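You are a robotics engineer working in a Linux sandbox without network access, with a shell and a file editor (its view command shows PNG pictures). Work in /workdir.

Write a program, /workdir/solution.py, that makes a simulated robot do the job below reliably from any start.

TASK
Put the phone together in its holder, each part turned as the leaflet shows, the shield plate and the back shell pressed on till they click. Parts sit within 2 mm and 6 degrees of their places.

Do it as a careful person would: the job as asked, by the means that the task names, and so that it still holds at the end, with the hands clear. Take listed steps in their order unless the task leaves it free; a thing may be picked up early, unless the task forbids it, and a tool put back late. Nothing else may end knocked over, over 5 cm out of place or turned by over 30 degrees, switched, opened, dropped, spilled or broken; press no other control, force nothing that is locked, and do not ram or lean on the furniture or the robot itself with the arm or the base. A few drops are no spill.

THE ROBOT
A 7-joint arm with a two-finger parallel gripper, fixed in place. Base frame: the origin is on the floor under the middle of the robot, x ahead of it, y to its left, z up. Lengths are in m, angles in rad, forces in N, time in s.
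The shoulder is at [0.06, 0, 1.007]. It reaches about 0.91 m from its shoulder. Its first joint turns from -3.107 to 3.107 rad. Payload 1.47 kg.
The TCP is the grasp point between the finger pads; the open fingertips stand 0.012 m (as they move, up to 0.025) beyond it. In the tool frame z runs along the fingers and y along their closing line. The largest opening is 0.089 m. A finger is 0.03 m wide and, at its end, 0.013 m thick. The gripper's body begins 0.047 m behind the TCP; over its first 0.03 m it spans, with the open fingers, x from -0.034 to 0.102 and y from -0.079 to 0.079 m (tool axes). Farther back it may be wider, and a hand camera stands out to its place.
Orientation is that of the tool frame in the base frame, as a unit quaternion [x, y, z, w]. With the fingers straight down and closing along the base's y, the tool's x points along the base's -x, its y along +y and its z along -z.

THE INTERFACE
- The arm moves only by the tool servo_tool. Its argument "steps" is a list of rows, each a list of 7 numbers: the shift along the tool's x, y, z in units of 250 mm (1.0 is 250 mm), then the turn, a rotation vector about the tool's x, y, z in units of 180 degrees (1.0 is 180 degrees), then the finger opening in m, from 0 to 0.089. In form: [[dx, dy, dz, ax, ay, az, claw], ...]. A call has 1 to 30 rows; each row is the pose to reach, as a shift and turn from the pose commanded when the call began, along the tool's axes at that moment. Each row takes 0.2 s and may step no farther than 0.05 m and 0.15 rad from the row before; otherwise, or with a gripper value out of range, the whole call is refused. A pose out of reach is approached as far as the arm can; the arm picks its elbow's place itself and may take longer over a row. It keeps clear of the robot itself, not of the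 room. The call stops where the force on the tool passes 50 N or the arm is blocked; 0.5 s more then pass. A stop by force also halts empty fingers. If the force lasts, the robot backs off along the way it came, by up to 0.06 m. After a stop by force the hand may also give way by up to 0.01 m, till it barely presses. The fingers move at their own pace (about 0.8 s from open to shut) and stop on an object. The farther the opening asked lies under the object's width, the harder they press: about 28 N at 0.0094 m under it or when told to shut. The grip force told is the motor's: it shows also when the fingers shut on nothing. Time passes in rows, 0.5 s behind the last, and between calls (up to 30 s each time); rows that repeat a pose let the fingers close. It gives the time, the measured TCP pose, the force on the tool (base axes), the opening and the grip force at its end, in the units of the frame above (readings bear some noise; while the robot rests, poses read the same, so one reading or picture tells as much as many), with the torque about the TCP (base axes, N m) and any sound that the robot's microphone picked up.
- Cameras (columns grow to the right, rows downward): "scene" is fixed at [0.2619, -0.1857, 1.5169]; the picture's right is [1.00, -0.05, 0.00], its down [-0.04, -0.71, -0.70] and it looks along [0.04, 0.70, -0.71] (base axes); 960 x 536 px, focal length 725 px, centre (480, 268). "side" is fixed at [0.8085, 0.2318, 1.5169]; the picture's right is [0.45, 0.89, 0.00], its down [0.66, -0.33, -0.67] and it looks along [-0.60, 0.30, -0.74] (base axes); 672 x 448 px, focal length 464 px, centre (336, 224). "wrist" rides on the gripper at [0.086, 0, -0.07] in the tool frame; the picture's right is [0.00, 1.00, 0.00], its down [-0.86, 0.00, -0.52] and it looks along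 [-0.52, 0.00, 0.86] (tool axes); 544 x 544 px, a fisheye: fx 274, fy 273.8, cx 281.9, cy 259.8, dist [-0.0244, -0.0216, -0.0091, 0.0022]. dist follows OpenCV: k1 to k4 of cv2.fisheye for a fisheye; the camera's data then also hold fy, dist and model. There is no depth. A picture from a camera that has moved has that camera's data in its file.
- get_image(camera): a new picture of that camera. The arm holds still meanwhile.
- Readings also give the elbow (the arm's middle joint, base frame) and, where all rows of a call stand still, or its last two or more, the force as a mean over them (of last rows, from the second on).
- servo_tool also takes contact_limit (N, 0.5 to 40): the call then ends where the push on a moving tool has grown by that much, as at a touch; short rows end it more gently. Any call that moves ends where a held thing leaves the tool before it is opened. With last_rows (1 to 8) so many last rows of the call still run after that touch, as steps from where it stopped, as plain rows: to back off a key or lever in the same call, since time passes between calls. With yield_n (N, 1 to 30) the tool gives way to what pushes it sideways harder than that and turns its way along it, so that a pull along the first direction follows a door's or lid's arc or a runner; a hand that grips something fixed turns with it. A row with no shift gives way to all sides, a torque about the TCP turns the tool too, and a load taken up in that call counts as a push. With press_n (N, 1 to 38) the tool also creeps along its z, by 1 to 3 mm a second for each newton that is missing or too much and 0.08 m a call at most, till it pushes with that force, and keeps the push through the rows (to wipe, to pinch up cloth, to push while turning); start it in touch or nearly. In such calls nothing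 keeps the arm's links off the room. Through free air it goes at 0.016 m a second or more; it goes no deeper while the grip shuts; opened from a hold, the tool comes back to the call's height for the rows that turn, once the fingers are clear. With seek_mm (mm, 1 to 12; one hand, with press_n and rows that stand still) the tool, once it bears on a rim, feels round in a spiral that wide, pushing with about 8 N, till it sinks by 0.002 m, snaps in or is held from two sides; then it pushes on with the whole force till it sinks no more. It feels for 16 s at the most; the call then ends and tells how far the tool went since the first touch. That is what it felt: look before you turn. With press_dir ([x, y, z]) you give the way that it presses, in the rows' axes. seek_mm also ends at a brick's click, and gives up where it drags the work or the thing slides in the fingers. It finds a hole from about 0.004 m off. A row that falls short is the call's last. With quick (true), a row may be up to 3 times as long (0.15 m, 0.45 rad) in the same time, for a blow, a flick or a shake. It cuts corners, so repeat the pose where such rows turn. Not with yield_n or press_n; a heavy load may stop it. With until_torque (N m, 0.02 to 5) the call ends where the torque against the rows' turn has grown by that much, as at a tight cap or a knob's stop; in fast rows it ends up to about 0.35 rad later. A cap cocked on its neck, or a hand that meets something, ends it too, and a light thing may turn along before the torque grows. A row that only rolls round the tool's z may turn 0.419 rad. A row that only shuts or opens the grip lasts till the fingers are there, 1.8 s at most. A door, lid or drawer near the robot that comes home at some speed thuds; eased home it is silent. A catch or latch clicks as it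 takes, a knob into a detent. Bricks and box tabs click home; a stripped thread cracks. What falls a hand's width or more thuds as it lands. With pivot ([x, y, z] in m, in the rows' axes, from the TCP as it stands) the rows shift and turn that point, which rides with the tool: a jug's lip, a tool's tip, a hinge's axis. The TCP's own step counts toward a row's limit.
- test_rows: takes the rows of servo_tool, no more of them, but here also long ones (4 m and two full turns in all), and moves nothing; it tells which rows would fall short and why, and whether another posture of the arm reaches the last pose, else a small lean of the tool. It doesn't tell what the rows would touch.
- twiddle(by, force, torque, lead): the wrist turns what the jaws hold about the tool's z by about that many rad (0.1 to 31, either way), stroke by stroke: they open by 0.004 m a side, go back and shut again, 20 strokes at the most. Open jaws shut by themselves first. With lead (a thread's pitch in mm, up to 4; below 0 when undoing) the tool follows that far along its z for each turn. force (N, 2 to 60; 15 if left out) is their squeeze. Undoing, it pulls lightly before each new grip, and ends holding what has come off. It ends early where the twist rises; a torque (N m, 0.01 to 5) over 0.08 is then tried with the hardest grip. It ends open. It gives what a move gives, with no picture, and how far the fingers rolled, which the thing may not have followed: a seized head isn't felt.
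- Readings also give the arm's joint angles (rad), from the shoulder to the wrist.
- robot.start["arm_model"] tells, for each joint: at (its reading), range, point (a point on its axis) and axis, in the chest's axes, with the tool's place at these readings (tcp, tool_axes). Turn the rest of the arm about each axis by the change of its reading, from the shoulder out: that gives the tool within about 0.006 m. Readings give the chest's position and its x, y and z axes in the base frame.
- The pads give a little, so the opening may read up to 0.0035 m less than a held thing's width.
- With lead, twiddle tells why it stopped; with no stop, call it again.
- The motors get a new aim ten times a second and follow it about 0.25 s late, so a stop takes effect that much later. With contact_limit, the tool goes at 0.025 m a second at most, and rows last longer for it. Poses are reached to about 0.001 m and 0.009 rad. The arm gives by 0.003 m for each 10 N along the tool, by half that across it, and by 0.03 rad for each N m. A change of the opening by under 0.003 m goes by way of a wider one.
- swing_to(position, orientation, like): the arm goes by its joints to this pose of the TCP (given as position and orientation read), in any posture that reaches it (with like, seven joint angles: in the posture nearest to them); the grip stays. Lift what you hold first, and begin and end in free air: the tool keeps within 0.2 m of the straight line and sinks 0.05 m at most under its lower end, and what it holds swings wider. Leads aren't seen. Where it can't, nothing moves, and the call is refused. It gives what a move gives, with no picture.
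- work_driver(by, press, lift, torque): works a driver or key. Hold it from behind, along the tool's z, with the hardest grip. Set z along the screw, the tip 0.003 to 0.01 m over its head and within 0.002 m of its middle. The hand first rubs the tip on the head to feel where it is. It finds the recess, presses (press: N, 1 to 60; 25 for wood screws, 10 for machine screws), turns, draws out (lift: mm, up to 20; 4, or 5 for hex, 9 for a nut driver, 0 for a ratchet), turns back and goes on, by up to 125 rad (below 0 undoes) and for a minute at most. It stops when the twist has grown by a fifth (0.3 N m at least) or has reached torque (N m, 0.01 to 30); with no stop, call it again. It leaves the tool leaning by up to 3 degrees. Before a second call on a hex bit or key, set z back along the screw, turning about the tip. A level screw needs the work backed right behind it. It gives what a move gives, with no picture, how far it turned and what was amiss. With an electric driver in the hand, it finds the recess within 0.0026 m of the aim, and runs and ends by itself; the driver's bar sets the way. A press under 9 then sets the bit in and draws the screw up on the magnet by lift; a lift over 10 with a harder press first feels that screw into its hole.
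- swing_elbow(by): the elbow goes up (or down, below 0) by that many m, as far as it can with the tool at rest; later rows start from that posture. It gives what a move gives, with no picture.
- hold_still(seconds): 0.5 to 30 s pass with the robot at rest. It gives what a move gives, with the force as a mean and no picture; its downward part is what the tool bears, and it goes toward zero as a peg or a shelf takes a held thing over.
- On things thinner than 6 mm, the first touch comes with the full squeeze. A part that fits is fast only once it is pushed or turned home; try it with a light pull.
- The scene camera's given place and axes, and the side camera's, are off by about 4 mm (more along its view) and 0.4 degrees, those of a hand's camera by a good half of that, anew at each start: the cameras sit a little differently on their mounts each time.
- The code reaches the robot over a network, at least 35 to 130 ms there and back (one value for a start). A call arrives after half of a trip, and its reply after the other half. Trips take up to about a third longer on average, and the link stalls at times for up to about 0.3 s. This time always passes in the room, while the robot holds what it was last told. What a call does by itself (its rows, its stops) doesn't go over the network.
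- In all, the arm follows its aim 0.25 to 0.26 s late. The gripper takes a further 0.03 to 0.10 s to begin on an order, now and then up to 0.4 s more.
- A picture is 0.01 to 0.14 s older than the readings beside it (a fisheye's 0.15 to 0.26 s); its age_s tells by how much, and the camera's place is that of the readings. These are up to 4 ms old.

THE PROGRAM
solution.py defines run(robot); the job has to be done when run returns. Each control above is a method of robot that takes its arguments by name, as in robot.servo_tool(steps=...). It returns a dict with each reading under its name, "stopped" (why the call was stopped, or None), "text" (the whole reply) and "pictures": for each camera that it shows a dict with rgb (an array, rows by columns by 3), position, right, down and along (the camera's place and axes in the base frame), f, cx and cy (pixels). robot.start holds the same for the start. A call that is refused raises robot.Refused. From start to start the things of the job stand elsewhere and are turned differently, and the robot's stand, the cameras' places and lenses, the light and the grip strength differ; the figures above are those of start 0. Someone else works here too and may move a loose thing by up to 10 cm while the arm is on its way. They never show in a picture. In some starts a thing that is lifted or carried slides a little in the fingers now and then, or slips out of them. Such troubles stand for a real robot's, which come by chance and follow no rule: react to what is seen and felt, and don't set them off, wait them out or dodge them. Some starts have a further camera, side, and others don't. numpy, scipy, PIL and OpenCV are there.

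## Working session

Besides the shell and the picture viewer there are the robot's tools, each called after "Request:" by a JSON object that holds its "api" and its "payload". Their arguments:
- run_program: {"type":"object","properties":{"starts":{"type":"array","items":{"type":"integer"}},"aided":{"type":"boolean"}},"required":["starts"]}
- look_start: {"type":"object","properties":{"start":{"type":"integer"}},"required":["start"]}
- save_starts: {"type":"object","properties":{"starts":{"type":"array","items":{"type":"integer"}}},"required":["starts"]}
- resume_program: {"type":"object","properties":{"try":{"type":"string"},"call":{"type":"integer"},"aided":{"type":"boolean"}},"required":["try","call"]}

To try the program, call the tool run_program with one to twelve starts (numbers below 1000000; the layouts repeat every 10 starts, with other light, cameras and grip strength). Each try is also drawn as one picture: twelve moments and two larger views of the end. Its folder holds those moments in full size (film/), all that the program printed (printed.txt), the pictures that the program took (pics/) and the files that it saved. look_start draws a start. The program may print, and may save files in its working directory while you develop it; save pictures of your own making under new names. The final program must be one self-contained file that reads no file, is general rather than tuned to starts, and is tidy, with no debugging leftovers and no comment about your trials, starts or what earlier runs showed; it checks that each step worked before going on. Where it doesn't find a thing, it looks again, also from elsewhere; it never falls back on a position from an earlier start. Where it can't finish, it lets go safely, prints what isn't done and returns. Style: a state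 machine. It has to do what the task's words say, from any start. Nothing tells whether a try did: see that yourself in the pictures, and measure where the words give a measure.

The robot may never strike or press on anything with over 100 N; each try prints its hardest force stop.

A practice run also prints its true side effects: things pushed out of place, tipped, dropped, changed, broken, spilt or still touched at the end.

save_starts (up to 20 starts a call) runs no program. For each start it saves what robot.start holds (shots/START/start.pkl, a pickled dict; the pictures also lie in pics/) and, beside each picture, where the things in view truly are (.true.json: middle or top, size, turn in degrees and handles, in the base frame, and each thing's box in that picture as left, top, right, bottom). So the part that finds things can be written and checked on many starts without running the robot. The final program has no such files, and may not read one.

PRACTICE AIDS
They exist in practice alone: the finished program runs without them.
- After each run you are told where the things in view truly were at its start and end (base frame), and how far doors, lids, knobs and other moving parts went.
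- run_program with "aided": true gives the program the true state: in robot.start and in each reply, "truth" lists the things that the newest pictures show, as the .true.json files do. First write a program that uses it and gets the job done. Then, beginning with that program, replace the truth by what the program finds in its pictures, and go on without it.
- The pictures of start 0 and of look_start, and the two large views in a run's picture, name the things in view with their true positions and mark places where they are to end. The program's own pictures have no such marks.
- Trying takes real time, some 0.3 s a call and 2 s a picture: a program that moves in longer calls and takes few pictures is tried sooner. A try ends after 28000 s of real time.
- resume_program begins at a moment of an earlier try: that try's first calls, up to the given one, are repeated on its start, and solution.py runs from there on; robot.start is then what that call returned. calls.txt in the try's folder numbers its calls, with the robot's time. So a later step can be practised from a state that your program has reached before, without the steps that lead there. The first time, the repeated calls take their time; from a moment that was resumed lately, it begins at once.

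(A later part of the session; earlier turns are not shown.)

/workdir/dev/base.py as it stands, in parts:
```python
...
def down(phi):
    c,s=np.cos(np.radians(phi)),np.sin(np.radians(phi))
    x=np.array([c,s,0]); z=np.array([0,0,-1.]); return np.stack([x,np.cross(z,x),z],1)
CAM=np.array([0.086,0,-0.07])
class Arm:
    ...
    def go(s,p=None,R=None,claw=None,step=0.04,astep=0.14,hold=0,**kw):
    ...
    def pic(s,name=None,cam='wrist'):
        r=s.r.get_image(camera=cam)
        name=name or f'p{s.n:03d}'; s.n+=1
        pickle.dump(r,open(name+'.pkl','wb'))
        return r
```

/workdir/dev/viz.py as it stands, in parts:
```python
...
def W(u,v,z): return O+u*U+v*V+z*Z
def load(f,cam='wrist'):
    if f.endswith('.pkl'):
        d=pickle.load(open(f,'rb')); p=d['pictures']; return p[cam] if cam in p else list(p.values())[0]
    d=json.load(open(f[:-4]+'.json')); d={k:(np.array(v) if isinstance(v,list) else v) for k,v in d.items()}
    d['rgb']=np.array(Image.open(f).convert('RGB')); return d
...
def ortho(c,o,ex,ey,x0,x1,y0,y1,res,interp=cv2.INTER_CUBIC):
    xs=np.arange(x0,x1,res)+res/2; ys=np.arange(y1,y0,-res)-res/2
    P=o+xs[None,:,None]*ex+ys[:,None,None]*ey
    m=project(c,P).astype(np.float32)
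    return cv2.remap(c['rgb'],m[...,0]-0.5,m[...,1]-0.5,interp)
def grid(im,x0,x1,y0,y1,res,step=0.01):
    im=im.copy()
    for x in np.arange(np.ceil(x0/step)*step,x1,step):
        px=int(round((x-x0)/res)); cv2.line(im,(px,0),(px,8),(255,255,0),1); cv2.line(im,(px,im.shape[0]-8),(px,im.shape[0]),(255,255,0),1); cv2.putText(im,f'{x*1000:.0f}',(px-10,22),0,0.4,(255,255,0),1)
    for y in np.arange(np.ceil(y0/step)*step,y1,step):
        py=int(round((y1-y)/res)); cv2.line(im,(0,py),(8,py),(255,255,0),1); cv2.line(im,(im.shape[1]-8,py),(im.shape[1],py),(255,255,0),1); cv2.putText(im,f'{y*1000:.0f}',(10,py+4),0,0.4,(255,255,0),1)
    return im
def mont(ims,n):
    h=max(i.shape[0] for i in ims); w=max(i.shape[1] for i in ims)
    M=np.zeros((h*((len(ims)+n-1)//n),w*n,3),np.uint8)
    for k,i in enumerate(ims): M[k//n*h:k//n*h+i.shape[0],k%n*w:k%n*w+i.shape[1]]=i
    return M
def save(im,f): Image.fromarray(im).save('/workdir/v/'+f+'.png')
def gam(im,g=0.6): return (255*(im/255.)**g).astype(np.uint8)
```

View /workdir/v/l0.png

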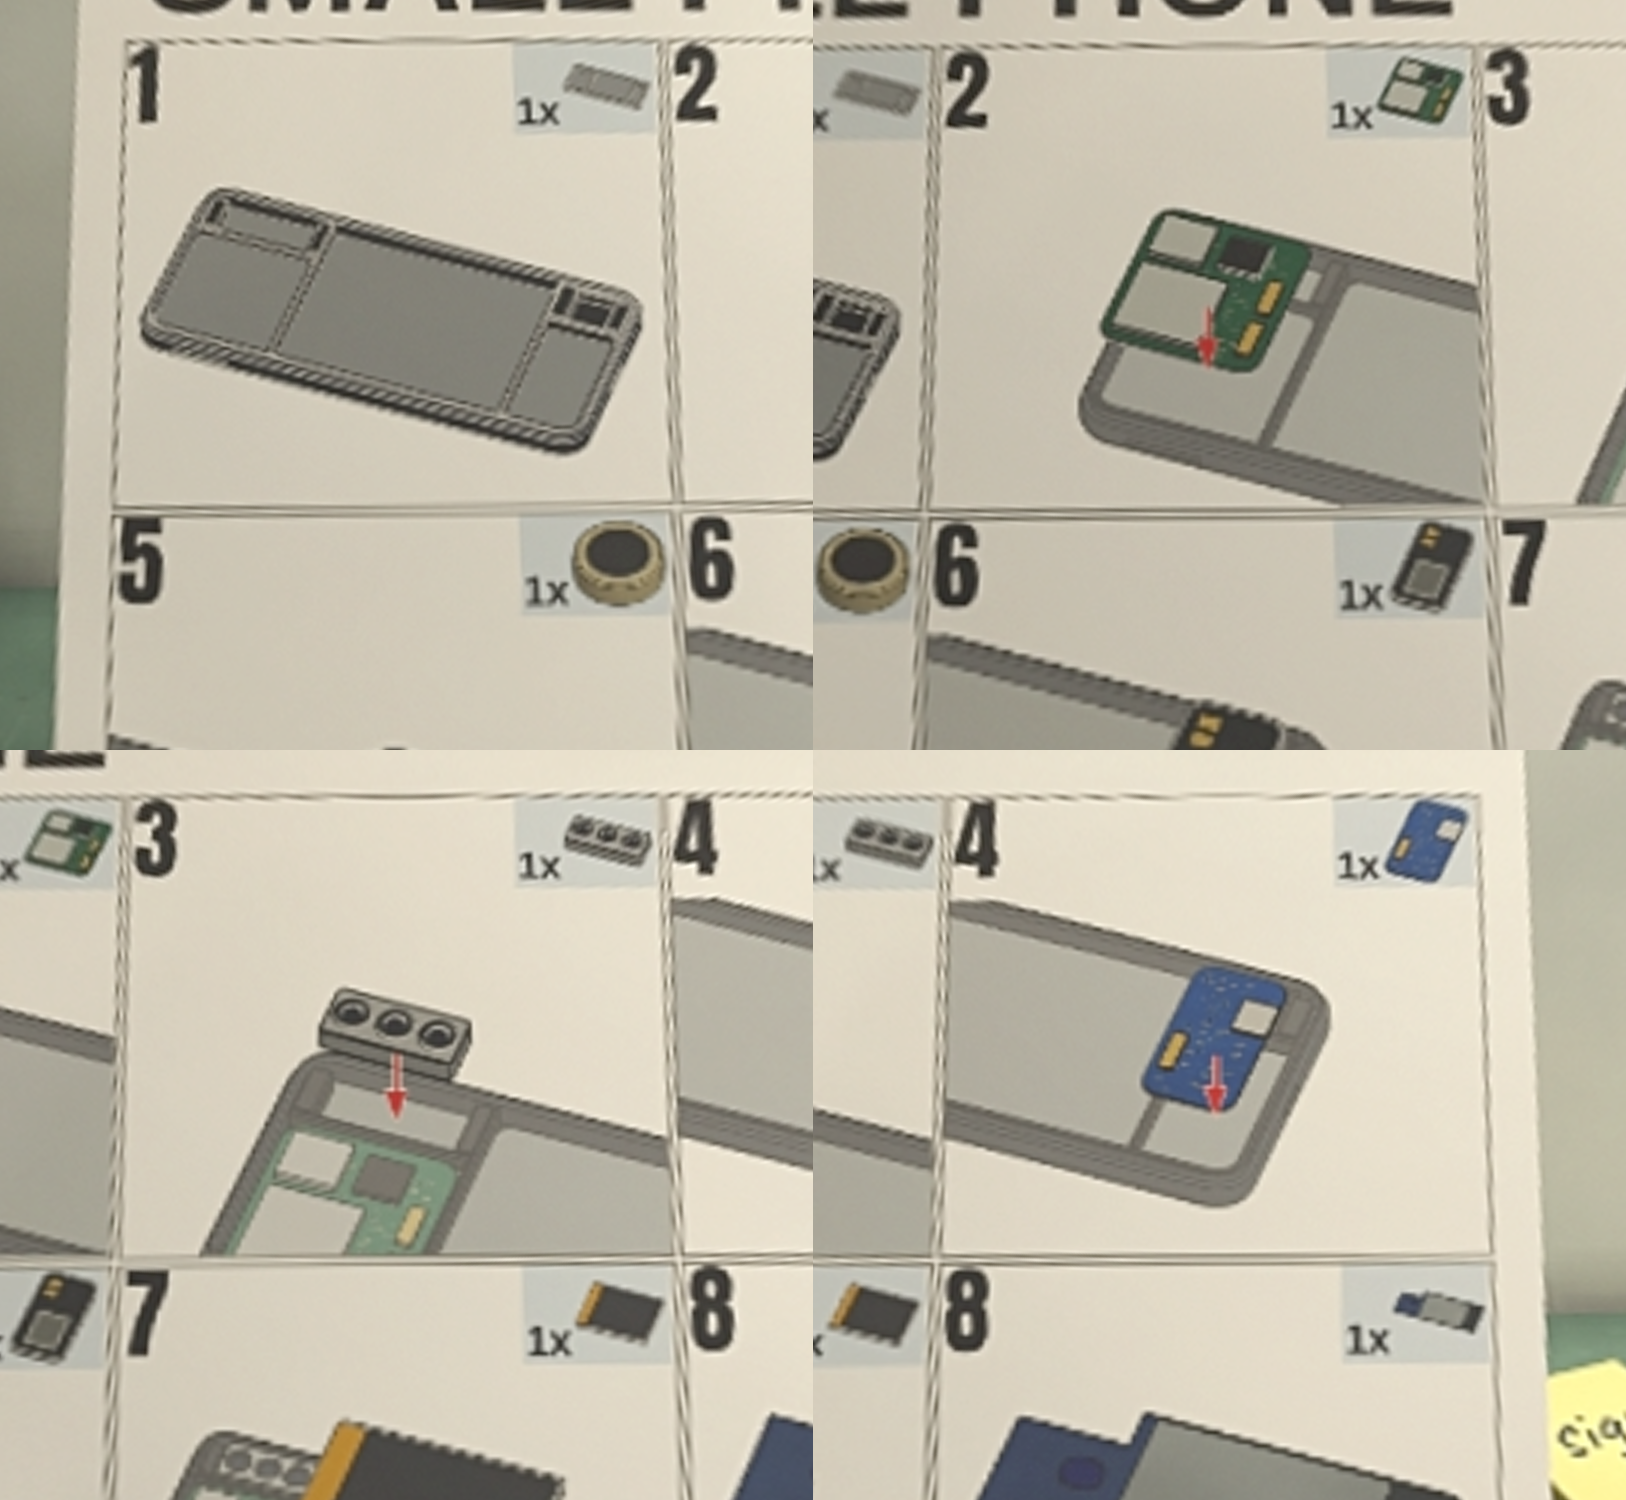

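View /workdir/v/l1.png

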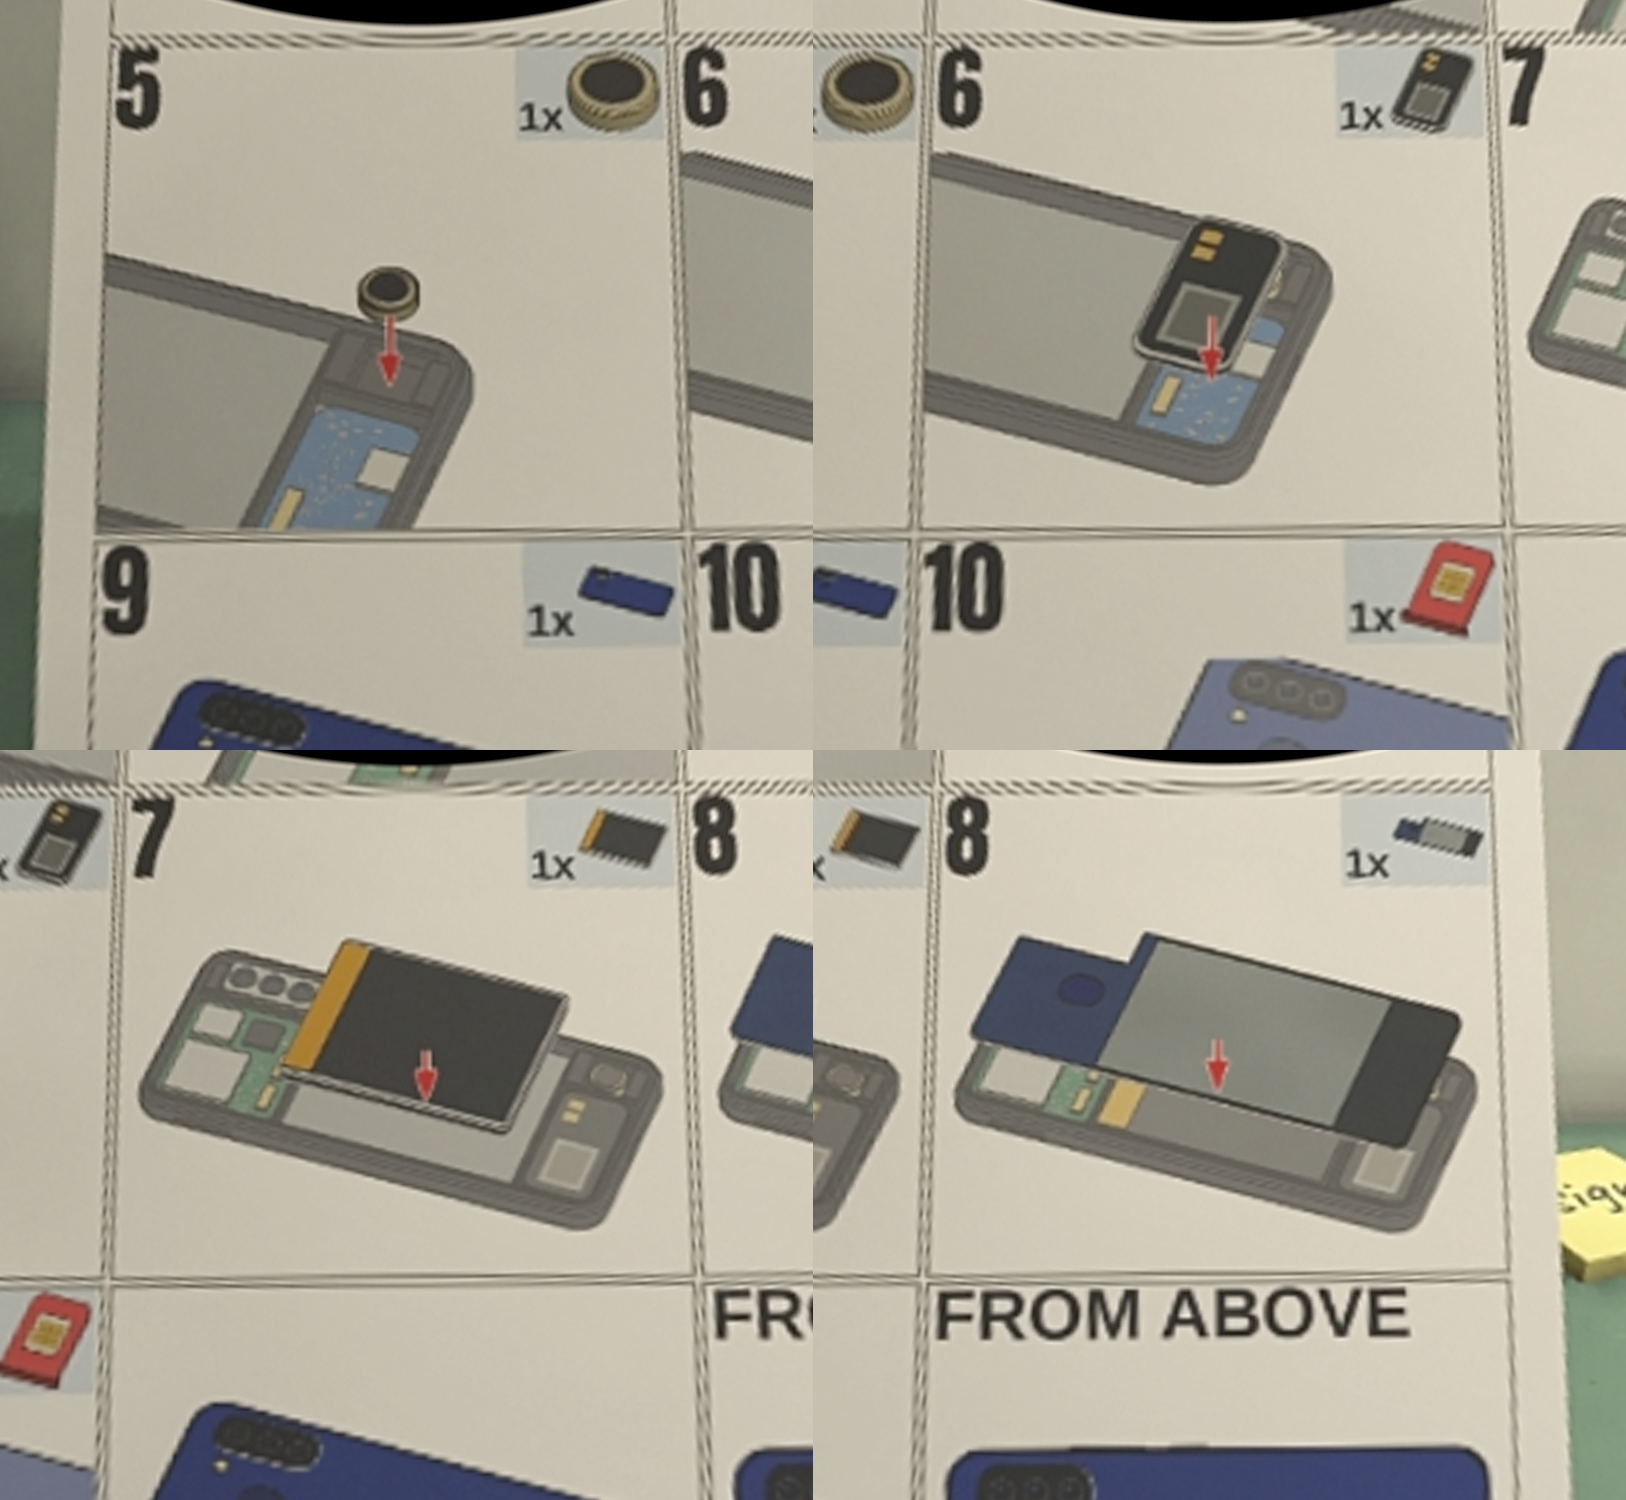

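View /workdir/v/l2.png

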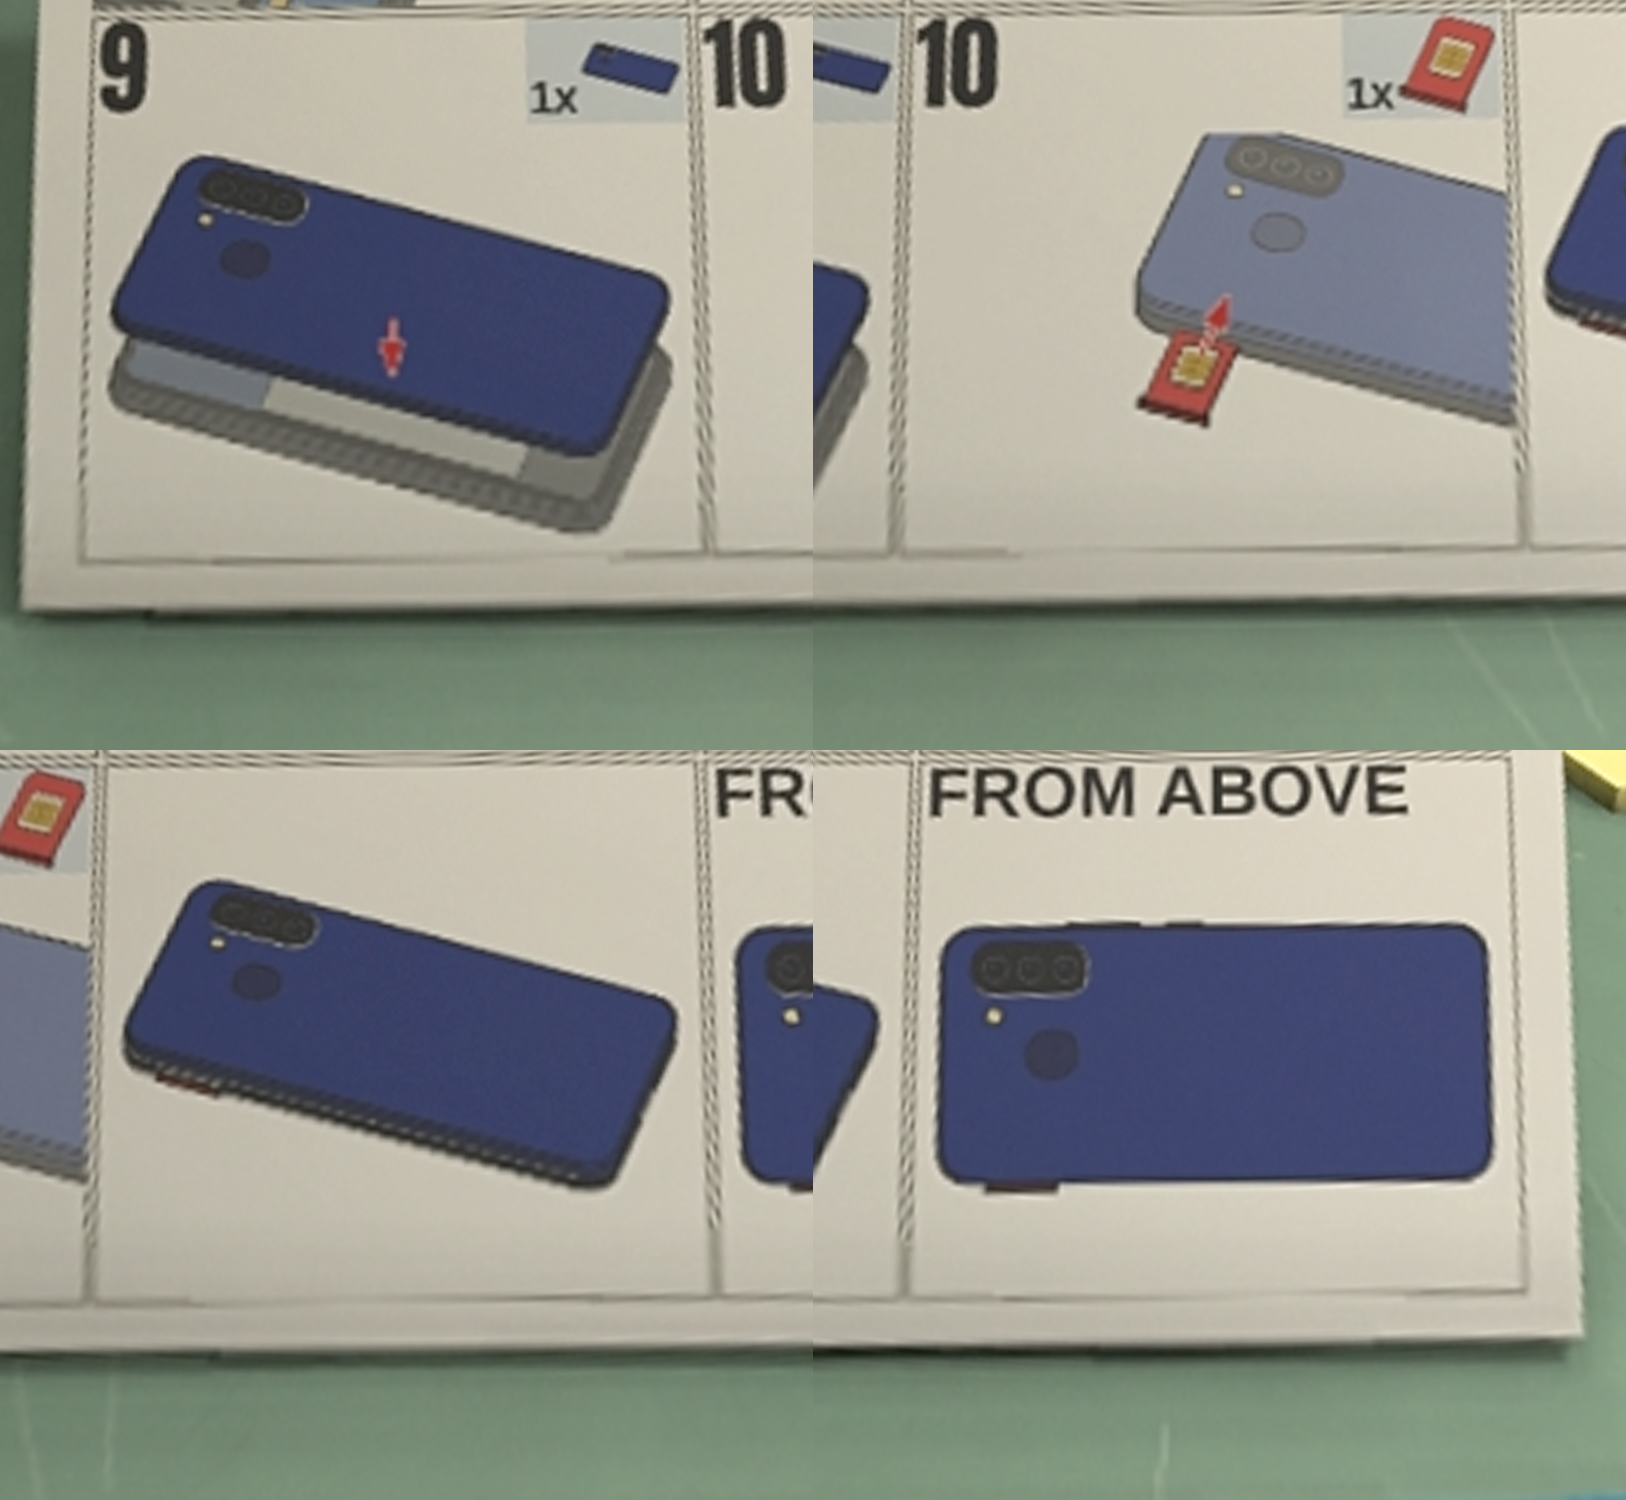

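```bash
cd /workdir/dev; python3 -c "
from viz import *
R='../runs/002_start1/'
b=(-0.28,-0.14,-0.125,0.07,0.00022)
b2=(0.125,0.285,-0.16,0.10,0.00029)
save(mont([grid(gam(ortho(load(R+f+'.pkl'),W(0,0,0.756),U,V,*b),0.8),*b) for f in ['h13','h16']]+[grid(gam(ortho(load(R+'h20.pkl'),W(0,0,0.756),U,V,*b2),0.8),*b2)],3),'a')
"
cat > ex3.py <<'EOF'
def run(robot):
    a=Arm(robot)
    a.go(W(0,-0.03,1.0),down(135)); a.go(W(-0.046,-0.03,0.9),down(215))
    for i,(u,v,z,phi,t) in enumerate([(-0.046,-0.0,0.81,220,0),(-0.046,-0.03,0.80,220,0),(-0.046,-0.04,0.80,220,-20),(-0.046,-0.05,0.785,220,-35),(0.02,-0.05,0.785,220,-35)]):
        R=down(phi)@Rot.from_rotvec([0,np.radians(t),0]).as_matrix()
        r=a.go(W(u,v,z),R,hold=1); print(i,r['position'],a.p.round(4),r['joint angles'],r['clock'],(a.p+R@CAM).round(3))
        a.pic(f's{i}')
    a.go(W(0,-0.1,0.85),down(135))
    for c in [0.089,0.07,0.06,0.05,0.04,0.03,0.02,0.01,0.0]:
        r=a.go(claw=c,hold=1); print(c,r['grip_width'],r['grasp_force'],r['clock'])
        a.pic(f'g{int(c*1000):02d}')
    for c in [0.0,0.01,0.02,0.04,0.06,0.075,0.089]:
        a.go(W(0,-0.11,0.78),claw=c,hold=2)
        r=a.go(W(0,-0.11,0.74),step=0.0015,contact_limit=2); print(c,r['text'])
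        print(robot.hold_still(seconds=0.5)['text'])
        a.go(W(0,-0.11,0.78))
EOF
cd ..; cat dev/base.py dev/ex3.py > solution.py
```

```text
(no output)
```

View /workdir/v/a.png

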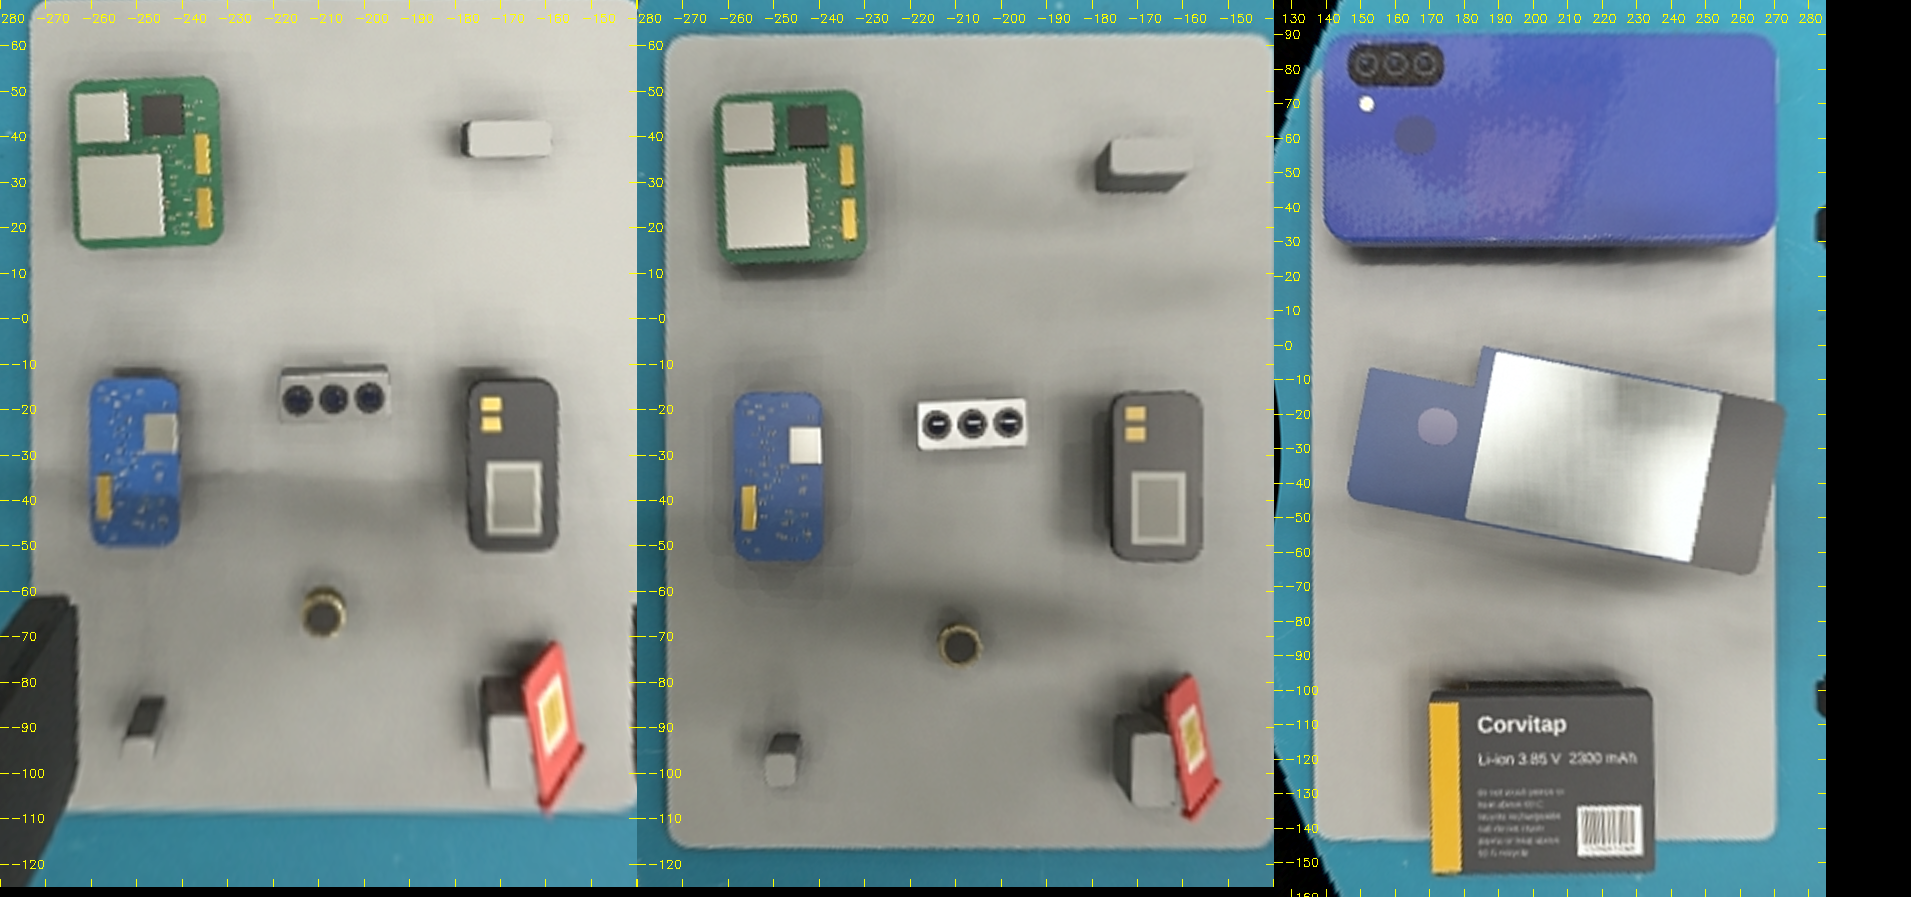

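Request:
{"api": "run_program", "payload": {"starts": [1], "aided": true}}

```text
start 1: the program ran to its end; ended at 73 s after 59 calls; force stops 0; side effects: none; picture: runs/004_start1/film.png
truly, at the start (base frame, m): logic board middle [0.132, 0.666, 0.755], turned -43.0 degrees; camera block middle [0.123, 0.597, 0.748], turned -43.0 degrees; port board middle [0.082, 0.62, 0.755], turned -45.0 degrees; coin motor middle [0.083, 0.562, 0.747], turned -69.0 degrees; small loudspeaker middle [0.143, 0.56, 0.755], turned -45.0 degrees; pouch cell middle [0.337, 0.235, 0.756], turned -44.0 degrees; sim carrier middle [0.106, 0.509, 0.751], turned -37.0 degrees; shield plate middle [0.411, 0.298, 0.755], turned -56.0 degrees; back shell middle [0.471, 0.366, 0.756], turned -45.0 degrees; empty phone frame middle [0.283, 0.467, 0.772], turned -45.0 degrees; leaflet middle [0.457, 0.656, 0.873], turned -47.0 degrees
truly, at the end (base frame, m): logic board middle [0.132, 0.666, 0.755], turned -43.0 degrees; camera block middle [0.123, 0.597, 0.748], turned -43.0 degrees; port board middle [0.082, 0.62, 0.755], turned -45.0 degrees; coin motor middle [0.083, 0.562, 0.747], turned -69.0 degrees; small loudspeaker middle [0.143, 0.56, 0.755], turned -45.0 degrees; pouch cell middle [0.337, 0.235, 0.756], turned -44.0 degrees; sim carrier middle [0.106, 0.509, 0.751], turned -37.0 degrees; shield plate middle [0.411, 0.298, 0.755], turned -56.0 degrees; back shell middle [0.471, 0.366, 0.756], turned -45.0 degrees; empty phone frame middle [0.283, 0.467, 0.772], turned -45.0 degrees; leaflet middle [0.457, 0.656, 0.873], turned -47.0 degrees
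, 0.466, -1.187]
elbow: [0.0926, 0.1128, 1.2828]
chest position: [-0.0, 0.0001, 1.0069]
chest axes: [[1.0, 0.0, 0.0], [0.0, 1.0, 0.0], [0.0, 0.0, 1.0]]
STOP stopped in row 16: the force on the tool changed by as much as was asked; the commanded pose now lies on the row's line, as far along as the tool got
0.075 clock: 63.3
position: [0.205, 0.3894, 0.7593]
orientation: [0.383, 0.924, 0.0, -0.001]
contact_force: [0.3, -0.4, 0.5]
ft_torque: [0.01, 0.02, 0.0]
grip_width: 0.075
grasp_force: 0.1
joint angles: [1.333, 0.236, -0.112, 2.452, 0.063, 0.454, -1.185]
elbow: [0.0949, 0.1155, 1.2809]
joints allow a turn about the tool's z of: [4.887, -2.618]
chest position: [-0.0, 0.0001, 1.0069]
chest axes: [[1.0, 0.0, 0.0], [0.0, 1.0, 0.0], [0.0, 0.0, 1.0]]
stopped in row 16: the force on the tool changed by as much as was asked; the commanded pose now lies on the row's line, as far along as the tool got
clock: 64.4
position: [0.205, 0.3894, 0.7593]
orientation: [0.383, 0.924, 0.0, -0.001]
contact_force: [0.0, 0.7, 0.3]
mean force: [0.07, 0.12, 0.17]
ft_torque: [-0.02, 0.01, 0.01]
grip_width: 0.075
grasp_force: 0.1
joint angles: [1.333, 0.236, -0.112, 2.452, 0.063, 0.454, -1.187]
elbow: [0.0949, 0.1155, 1.2809]
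chest position: [-0.0, 0.0001, 1.0069]
chest axes: [[1.0, 0.0, 0.0], [0.0, 1.0, 0.0], [0.0, 0.0, 1.0]]
STOP stopped in row 19: the force on the tool changed by as much as was asked; the commanded pose now lies on the row's line, as far along as the tool got
0.089 clock: 71.3
position: [0.2054, 0.3893, 0.7542]
orientation: [0.384, 0.924, 0.0, -0.001]
contact_force: [-0.2, -0.5, 0.3]
ft_torque: [-0.05, -0.01, 0.03]
grip_width: 0.0889
grasp_force: 0.1
joint angles: [1.319, 0.251, -0.099, 2.452, 0.061, 0.44, -1.185]
elbow: [0.0988, 0.1209, 1.277]
joints allow a turn about the tool's z of: [4.887, -2.618]
chest position: [-0.0, 0.0001, 1.0069]
chest axes: [[1.0, 0.0, 0.0], [0.0, 1.0, 0.0], [0.0, 0.0, 1.0]]
stopped in row 19: the force on the tool changed by as much as was asked; the commanded pose now lies on the row's line, as far along as the tool got
clock: 72.4
position: [0.2054, 0.3892, 0.7542]
orientation: [0.384, 0.924, 0.001, 0.0]
contact_force: [-0.7, -0.5, 0.5]
mean force: [0.06, -0.04, 0.47]
ft_torque: [-0.01, -0.01, 0.02]
grip_width: 0.0889
grasp_force: 0.0
joint angles: [1.319, 0.251, -0.099, 2.452, 0.061, 0.438, -1.187]
elbow: [0.0988, 0.1209, 1.277]
chest position: [-0.0, 0.0001, 1.0069]
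chest axes: [[1.0, 0.0, 0.0], [0.0, 1.0, 0.0], [0.0, 0.0, 1.0]]
```

```bash
cd /workdir/dev; grep -E "^[0-9]|^position|mean" ../runs/004_start1/printed.txt | cut -c1-150; python3 -c "
from viz import *
R='../runs/004_start1/'
b=(-0.075,0.0,0.755,0.79,0.0001)
ims=[grid(gam(ortho(load(R+f+'.pkl'),W(0,-0.030,0),U,Z,*b),0.5),*b,step=0.005) for f in ['s0','s2','s3']]
ims.append(cv2.resize(gam(load(R+'s3.pkl')['rgb'],0.6)[150:325,110:485],None,fx=2,fy=2))
A=mont(ims,2)
B=mont([cv2.resize(gam(load(R+f+'.pkl')['rgb'][240:427,155:405],0.5),None,fx=2,fy=2,interpolation=cv2.INTER_CUBIC) for f in ['g050','g020','g000']],3)
save(np.vstack([A[:,:1500],B[:,:1500]]),'a')
"
```

```text
0 [0.251, 0.498, 0.8092] [0.2505 0.4995 0.81  ] [0.927, 0.436, 0.297, 1.969, -0.178, 0.763, -2.513] 6.1 [0.185 0.444 0.88 ]
1 [0.2292, 0.4772, 0.801] [0.2293 0.4783 0.8   ] [0.927, 0.377, 0.312, 2.089, -0.176, 0.696, -2.485] 7.2 [0.163 0.423 0.87 ]
2 [0.2217, 0.4708, 0.7998] [0.2222 0.4712 0.8   ] [1.155, 0.257, 0.08, 2.347, -0.707, 0.305, -1.951] 8.8 [0.142 0.404 0.836]
3 [0.2155, 0.4639, 0.7853] [0.2151 0.4642 0.785 ] [1.45, 0.286, -0.204, 2.356, -1.665, 0.262, -0.972] 10.1 [0.13  0.393 0.793]
4 [0.2618, 0.4166, 0.7852] [0.2618 0.4175 0.785 ] [1.388, 0.239, -0.305, 2.412, -1.955, 0.176, -0.813] 11.5 [0.177 0.346 0.793]
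0.089 0.0889 0.0 15.7
0.07 0.0699 0.0 17.0
0.06 0.0601 0.1 18.4
0.05 0.05 0.1 19.8
0.04 0.0399 0.0 21.1
0.03 0.0298 0.2 22.5
0.02 0.02 0.1 23.8
0.01 0.0104 0.0 25.2
0.0 0.0003 22.0 26.5
0.0 clock: 30.9
position: [0.2059, 0.3889, 0.7664]
position: [0.206, 0.3889, 0.7664]
mean force: [-0.62, -0.22, 0.35]
0.01 clock: 37.0
position: [0.2052, 0.3891, 0.7671]
position: [0.2053, 0.3891, 0.7671]
mean force: [0.17, 0.09, 0.0]
0.02 clock: 43.1
position: [0.2044, 0.3898, 0.7673]
position: [0.2044, 0.3897, 0.7673]
mean force: [0.08, 0.32, 0.03]
0.04 clock: 49.5
position: [0.2057, 0.3893, 0.7662]
position: [0.2056, 0.3891, 0.7662]
mean force: [-0.24, 0.06, -0.08]
0.06 clock: 56.2
position: [0.2049, 0.3891, 0.7631]
position: [0.2048, 0.389, 0.7631]
mean force: [0.23, 0.25, 0.35]
0.075 clock: 63.3
position: [0.205, 0.3894, 0.7593]
position: [0.205, 0.3894, 0.7593]
mean force: [0.07, 0.12, 0.17]
0.089 clock: 71.3
position: [0.2054, 0.3893, 0.7542]
position: [0.2054, 0.3892, 0.7542]
mean force: [0.06, -0.04, 0.47]Traceback (most recent call last):
  File "<string>", line 8, in <module>
    B=mont([cv2.resize(gam(load(R+f+'.pkl')['rgb'][240:427,155:405],0.5),None,fx=2,fy=2,interpolation=cv2.INTER_CUBIC) for f in ['g050','g020','g000']],3)
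                           ~~~~^^^^^^^^^^^^
  File "/workdir/dev/viz.py", line 7, in load
    d=pickle.load(open(f,'rb')); p=d['pictures']; return p[cam] if cam in p else list(p.values())[0]
                  ~~~~^^^^^^^^
FileNotFoundError: [Errno 2] No such file or directory: '../runs/004_start1/g050.pkl'
```

View /workdir/v/a.png

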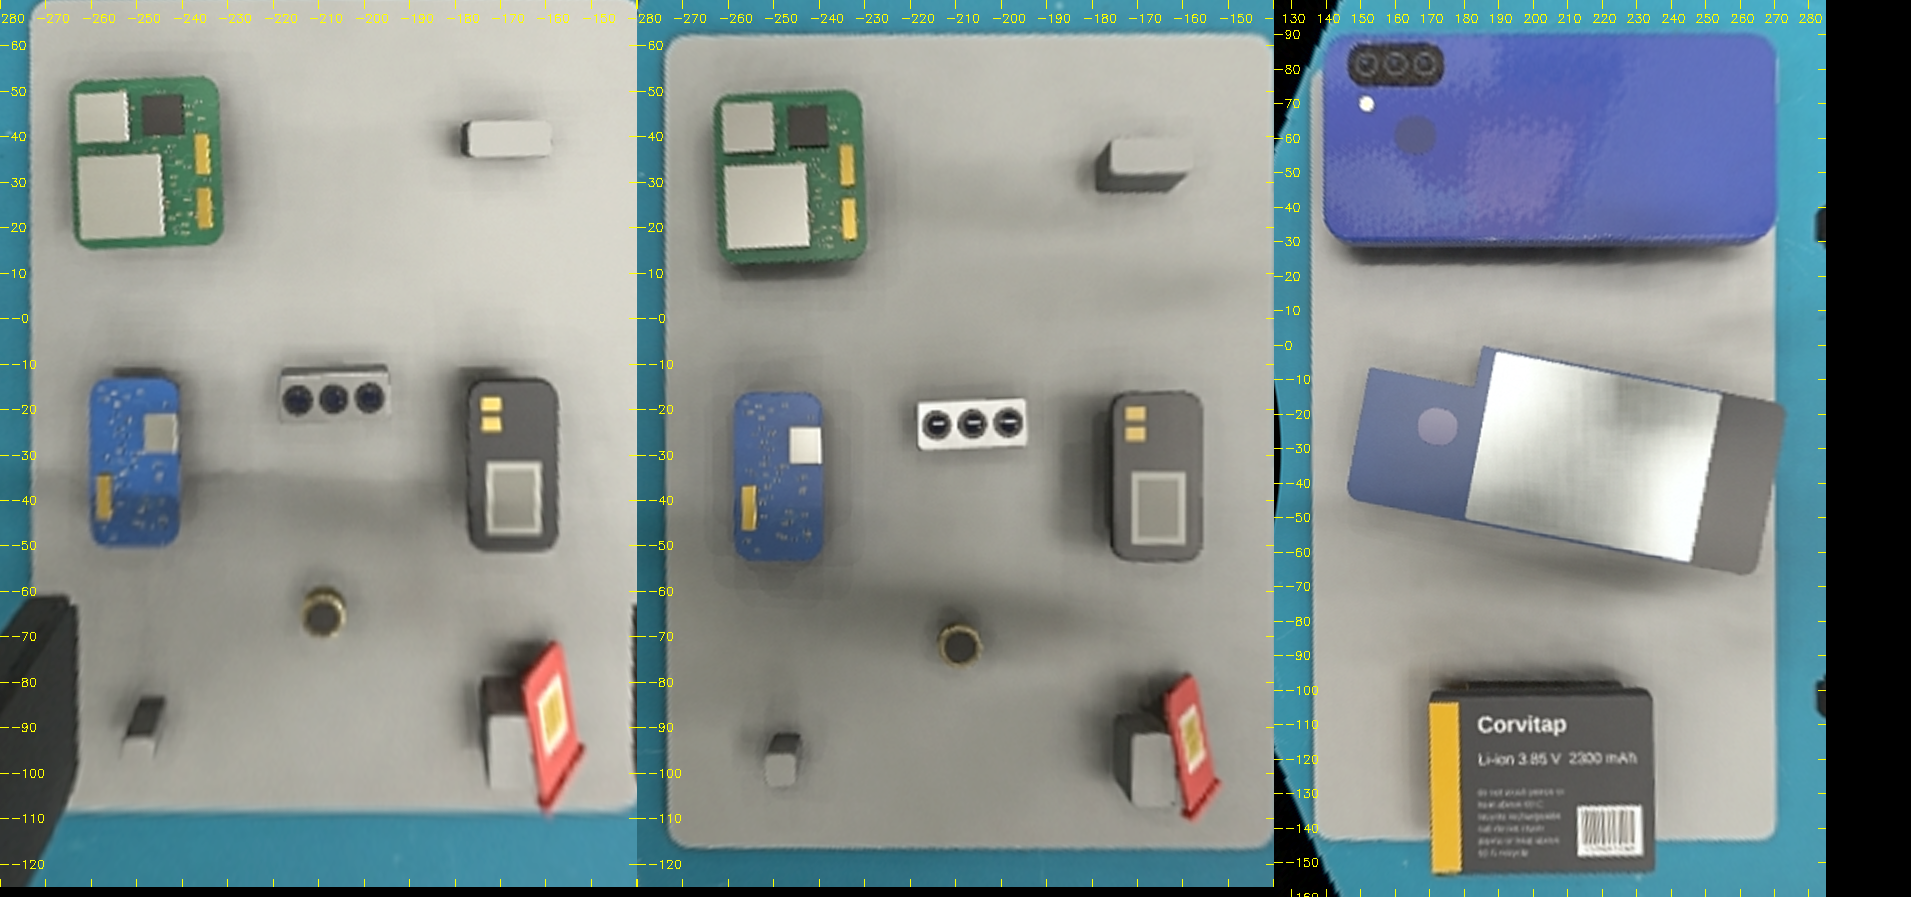

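```bash
cd /workdir/dev; python3 -c "
from viz import *
R='../runs/004_start1/'
b=(-0.075,0.0,0.755,0.79,0.0001)
ims=[grid(gam(ortho(load(R+f+'.pkl'),W(0,-0.030,0),U,Z,*b),0.5),*b,step=0.005) for f in ['s0','s2','s3']]
ims.append(cv2.resize(gam(load(R+'s3.pkl')['rgb'],0.6)[150:325,110:485],None,fx=2,fy=2))
A=mont(ims,2)
B=mont([cv2.resize(gam(load(R+f+'.pkl')['rgb'][240:427,155:405],0.5),None,fx=2,fy=2,interpolation=cv2.INTER_CUBIC) for f in ['g50','g20','g00']],3)
save(np.vstack([A[:,:1500],B[:,:1500]]),'b')
"
```

```text
(no output)
```

View /workdir/v/b.png

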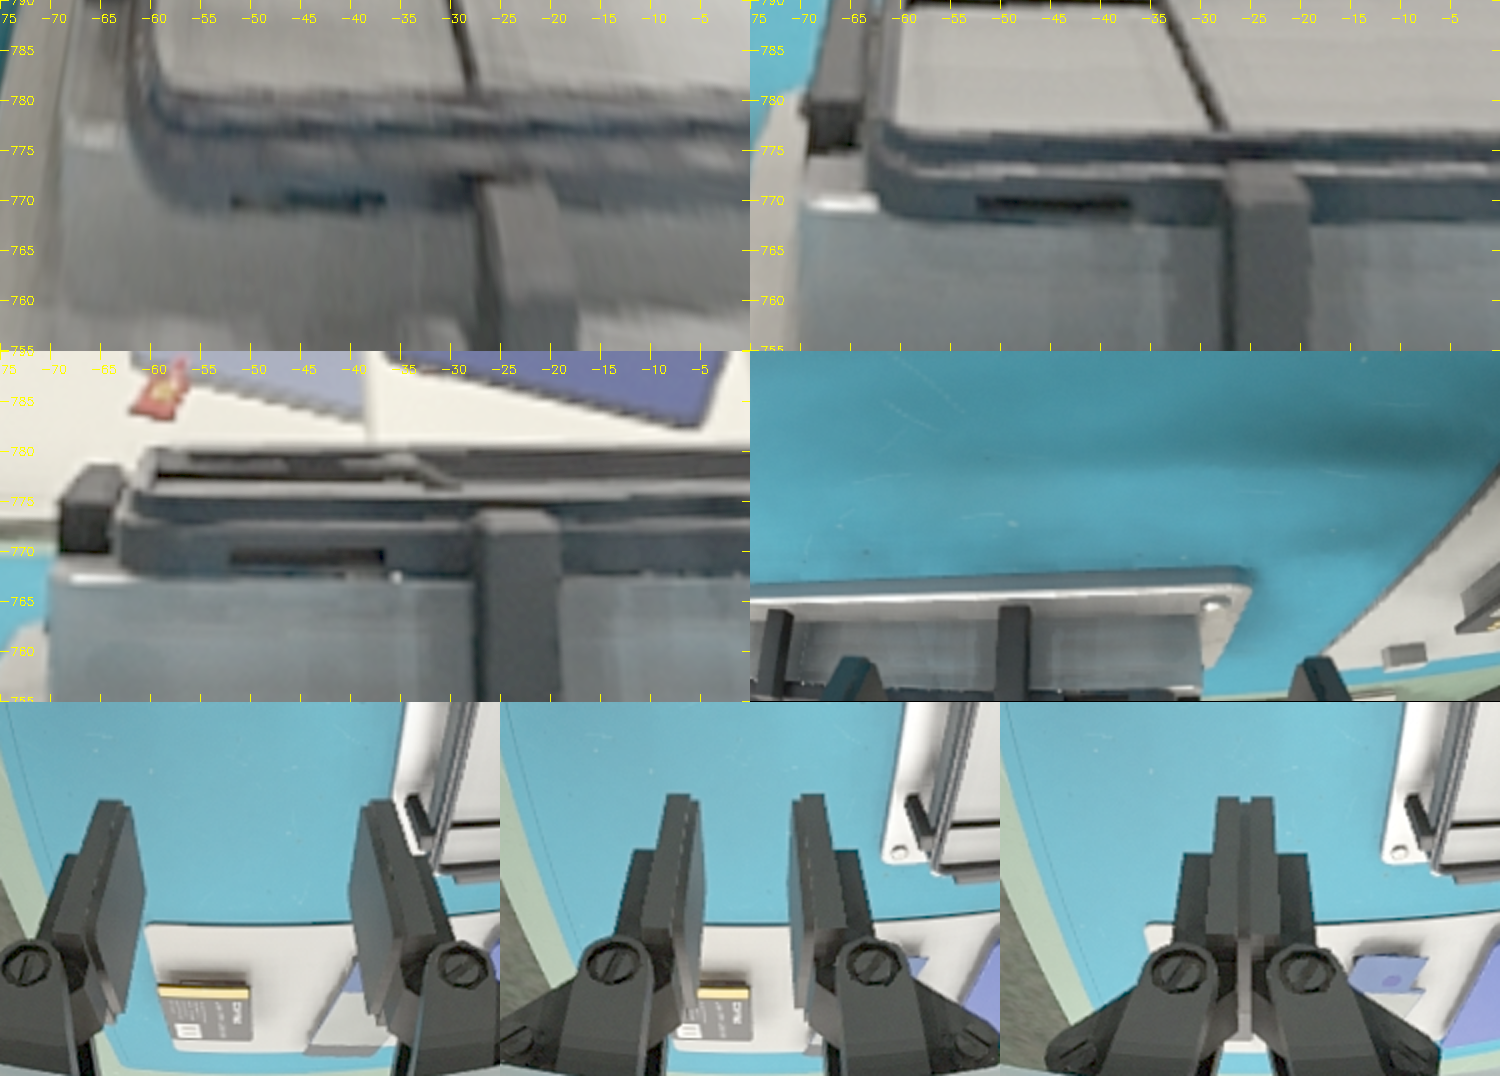

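```bash
cd /workdir/dev; cat > ex4.py <<'EOF'
def run(robot):
    a=Arm(robot)
    def view(name,u,v,z,phi,t=0):
        R=down(phi)@Rot.from_rotvec([0,np.radians(t),0]).as_matrix()
        p=W(u,v,z)-R@CAM
        r=a.go(p,R,hold=1); g=a.pic(name); g['read']=r; pickle.dump(g,open(name+'.pkl','wb'))
    view('o0',0,-0.03,1.08,135,20)
    view('c0',0,0,0.89,135)
    view('c1',0,0,0.89,210)
    view('c2',0,-0.07,0.87,210,-15)
    view('c3',0,0.0,0.93,130,30)
    view('c4',0,0,0.89,45)
    view('c5',0,0,0.89,-30)
    view('c6',0.0,0.07,0.89,45)
    view('a0',-0.21,-0.03,0.95,45,15)
    view('a1',-0.21,0.03,0.87,45)
    view('a2',-0.21,-0.05,0.87,45)
    view('a3',-0.21,0.09,0.87,45)
    view('a4',-0.29,-0.03,0.87,135)
    view('a5',-0.21,-0.0,0.87,135)
    view('a6',-0.21,-0.09,0.87,200)
    view('a7',-0.21,-0.03,0.93,200)
    view('b0',0.2,-0.03,0.95,135,15)
    view('b1',0.19,0.05,0.87,135)
    view('b2',0.19,-0.04,0.87,135)
    view('b3',0.19,-0.12,0.87,135)
    view('b4',0.12,-0.03,0.87,135)
    view('b5',0.2,0.03,0.87,60)
EOF
cd ..; cat dev/base.py dev/ex4.py > solution.py
```

```text
(no output)
```

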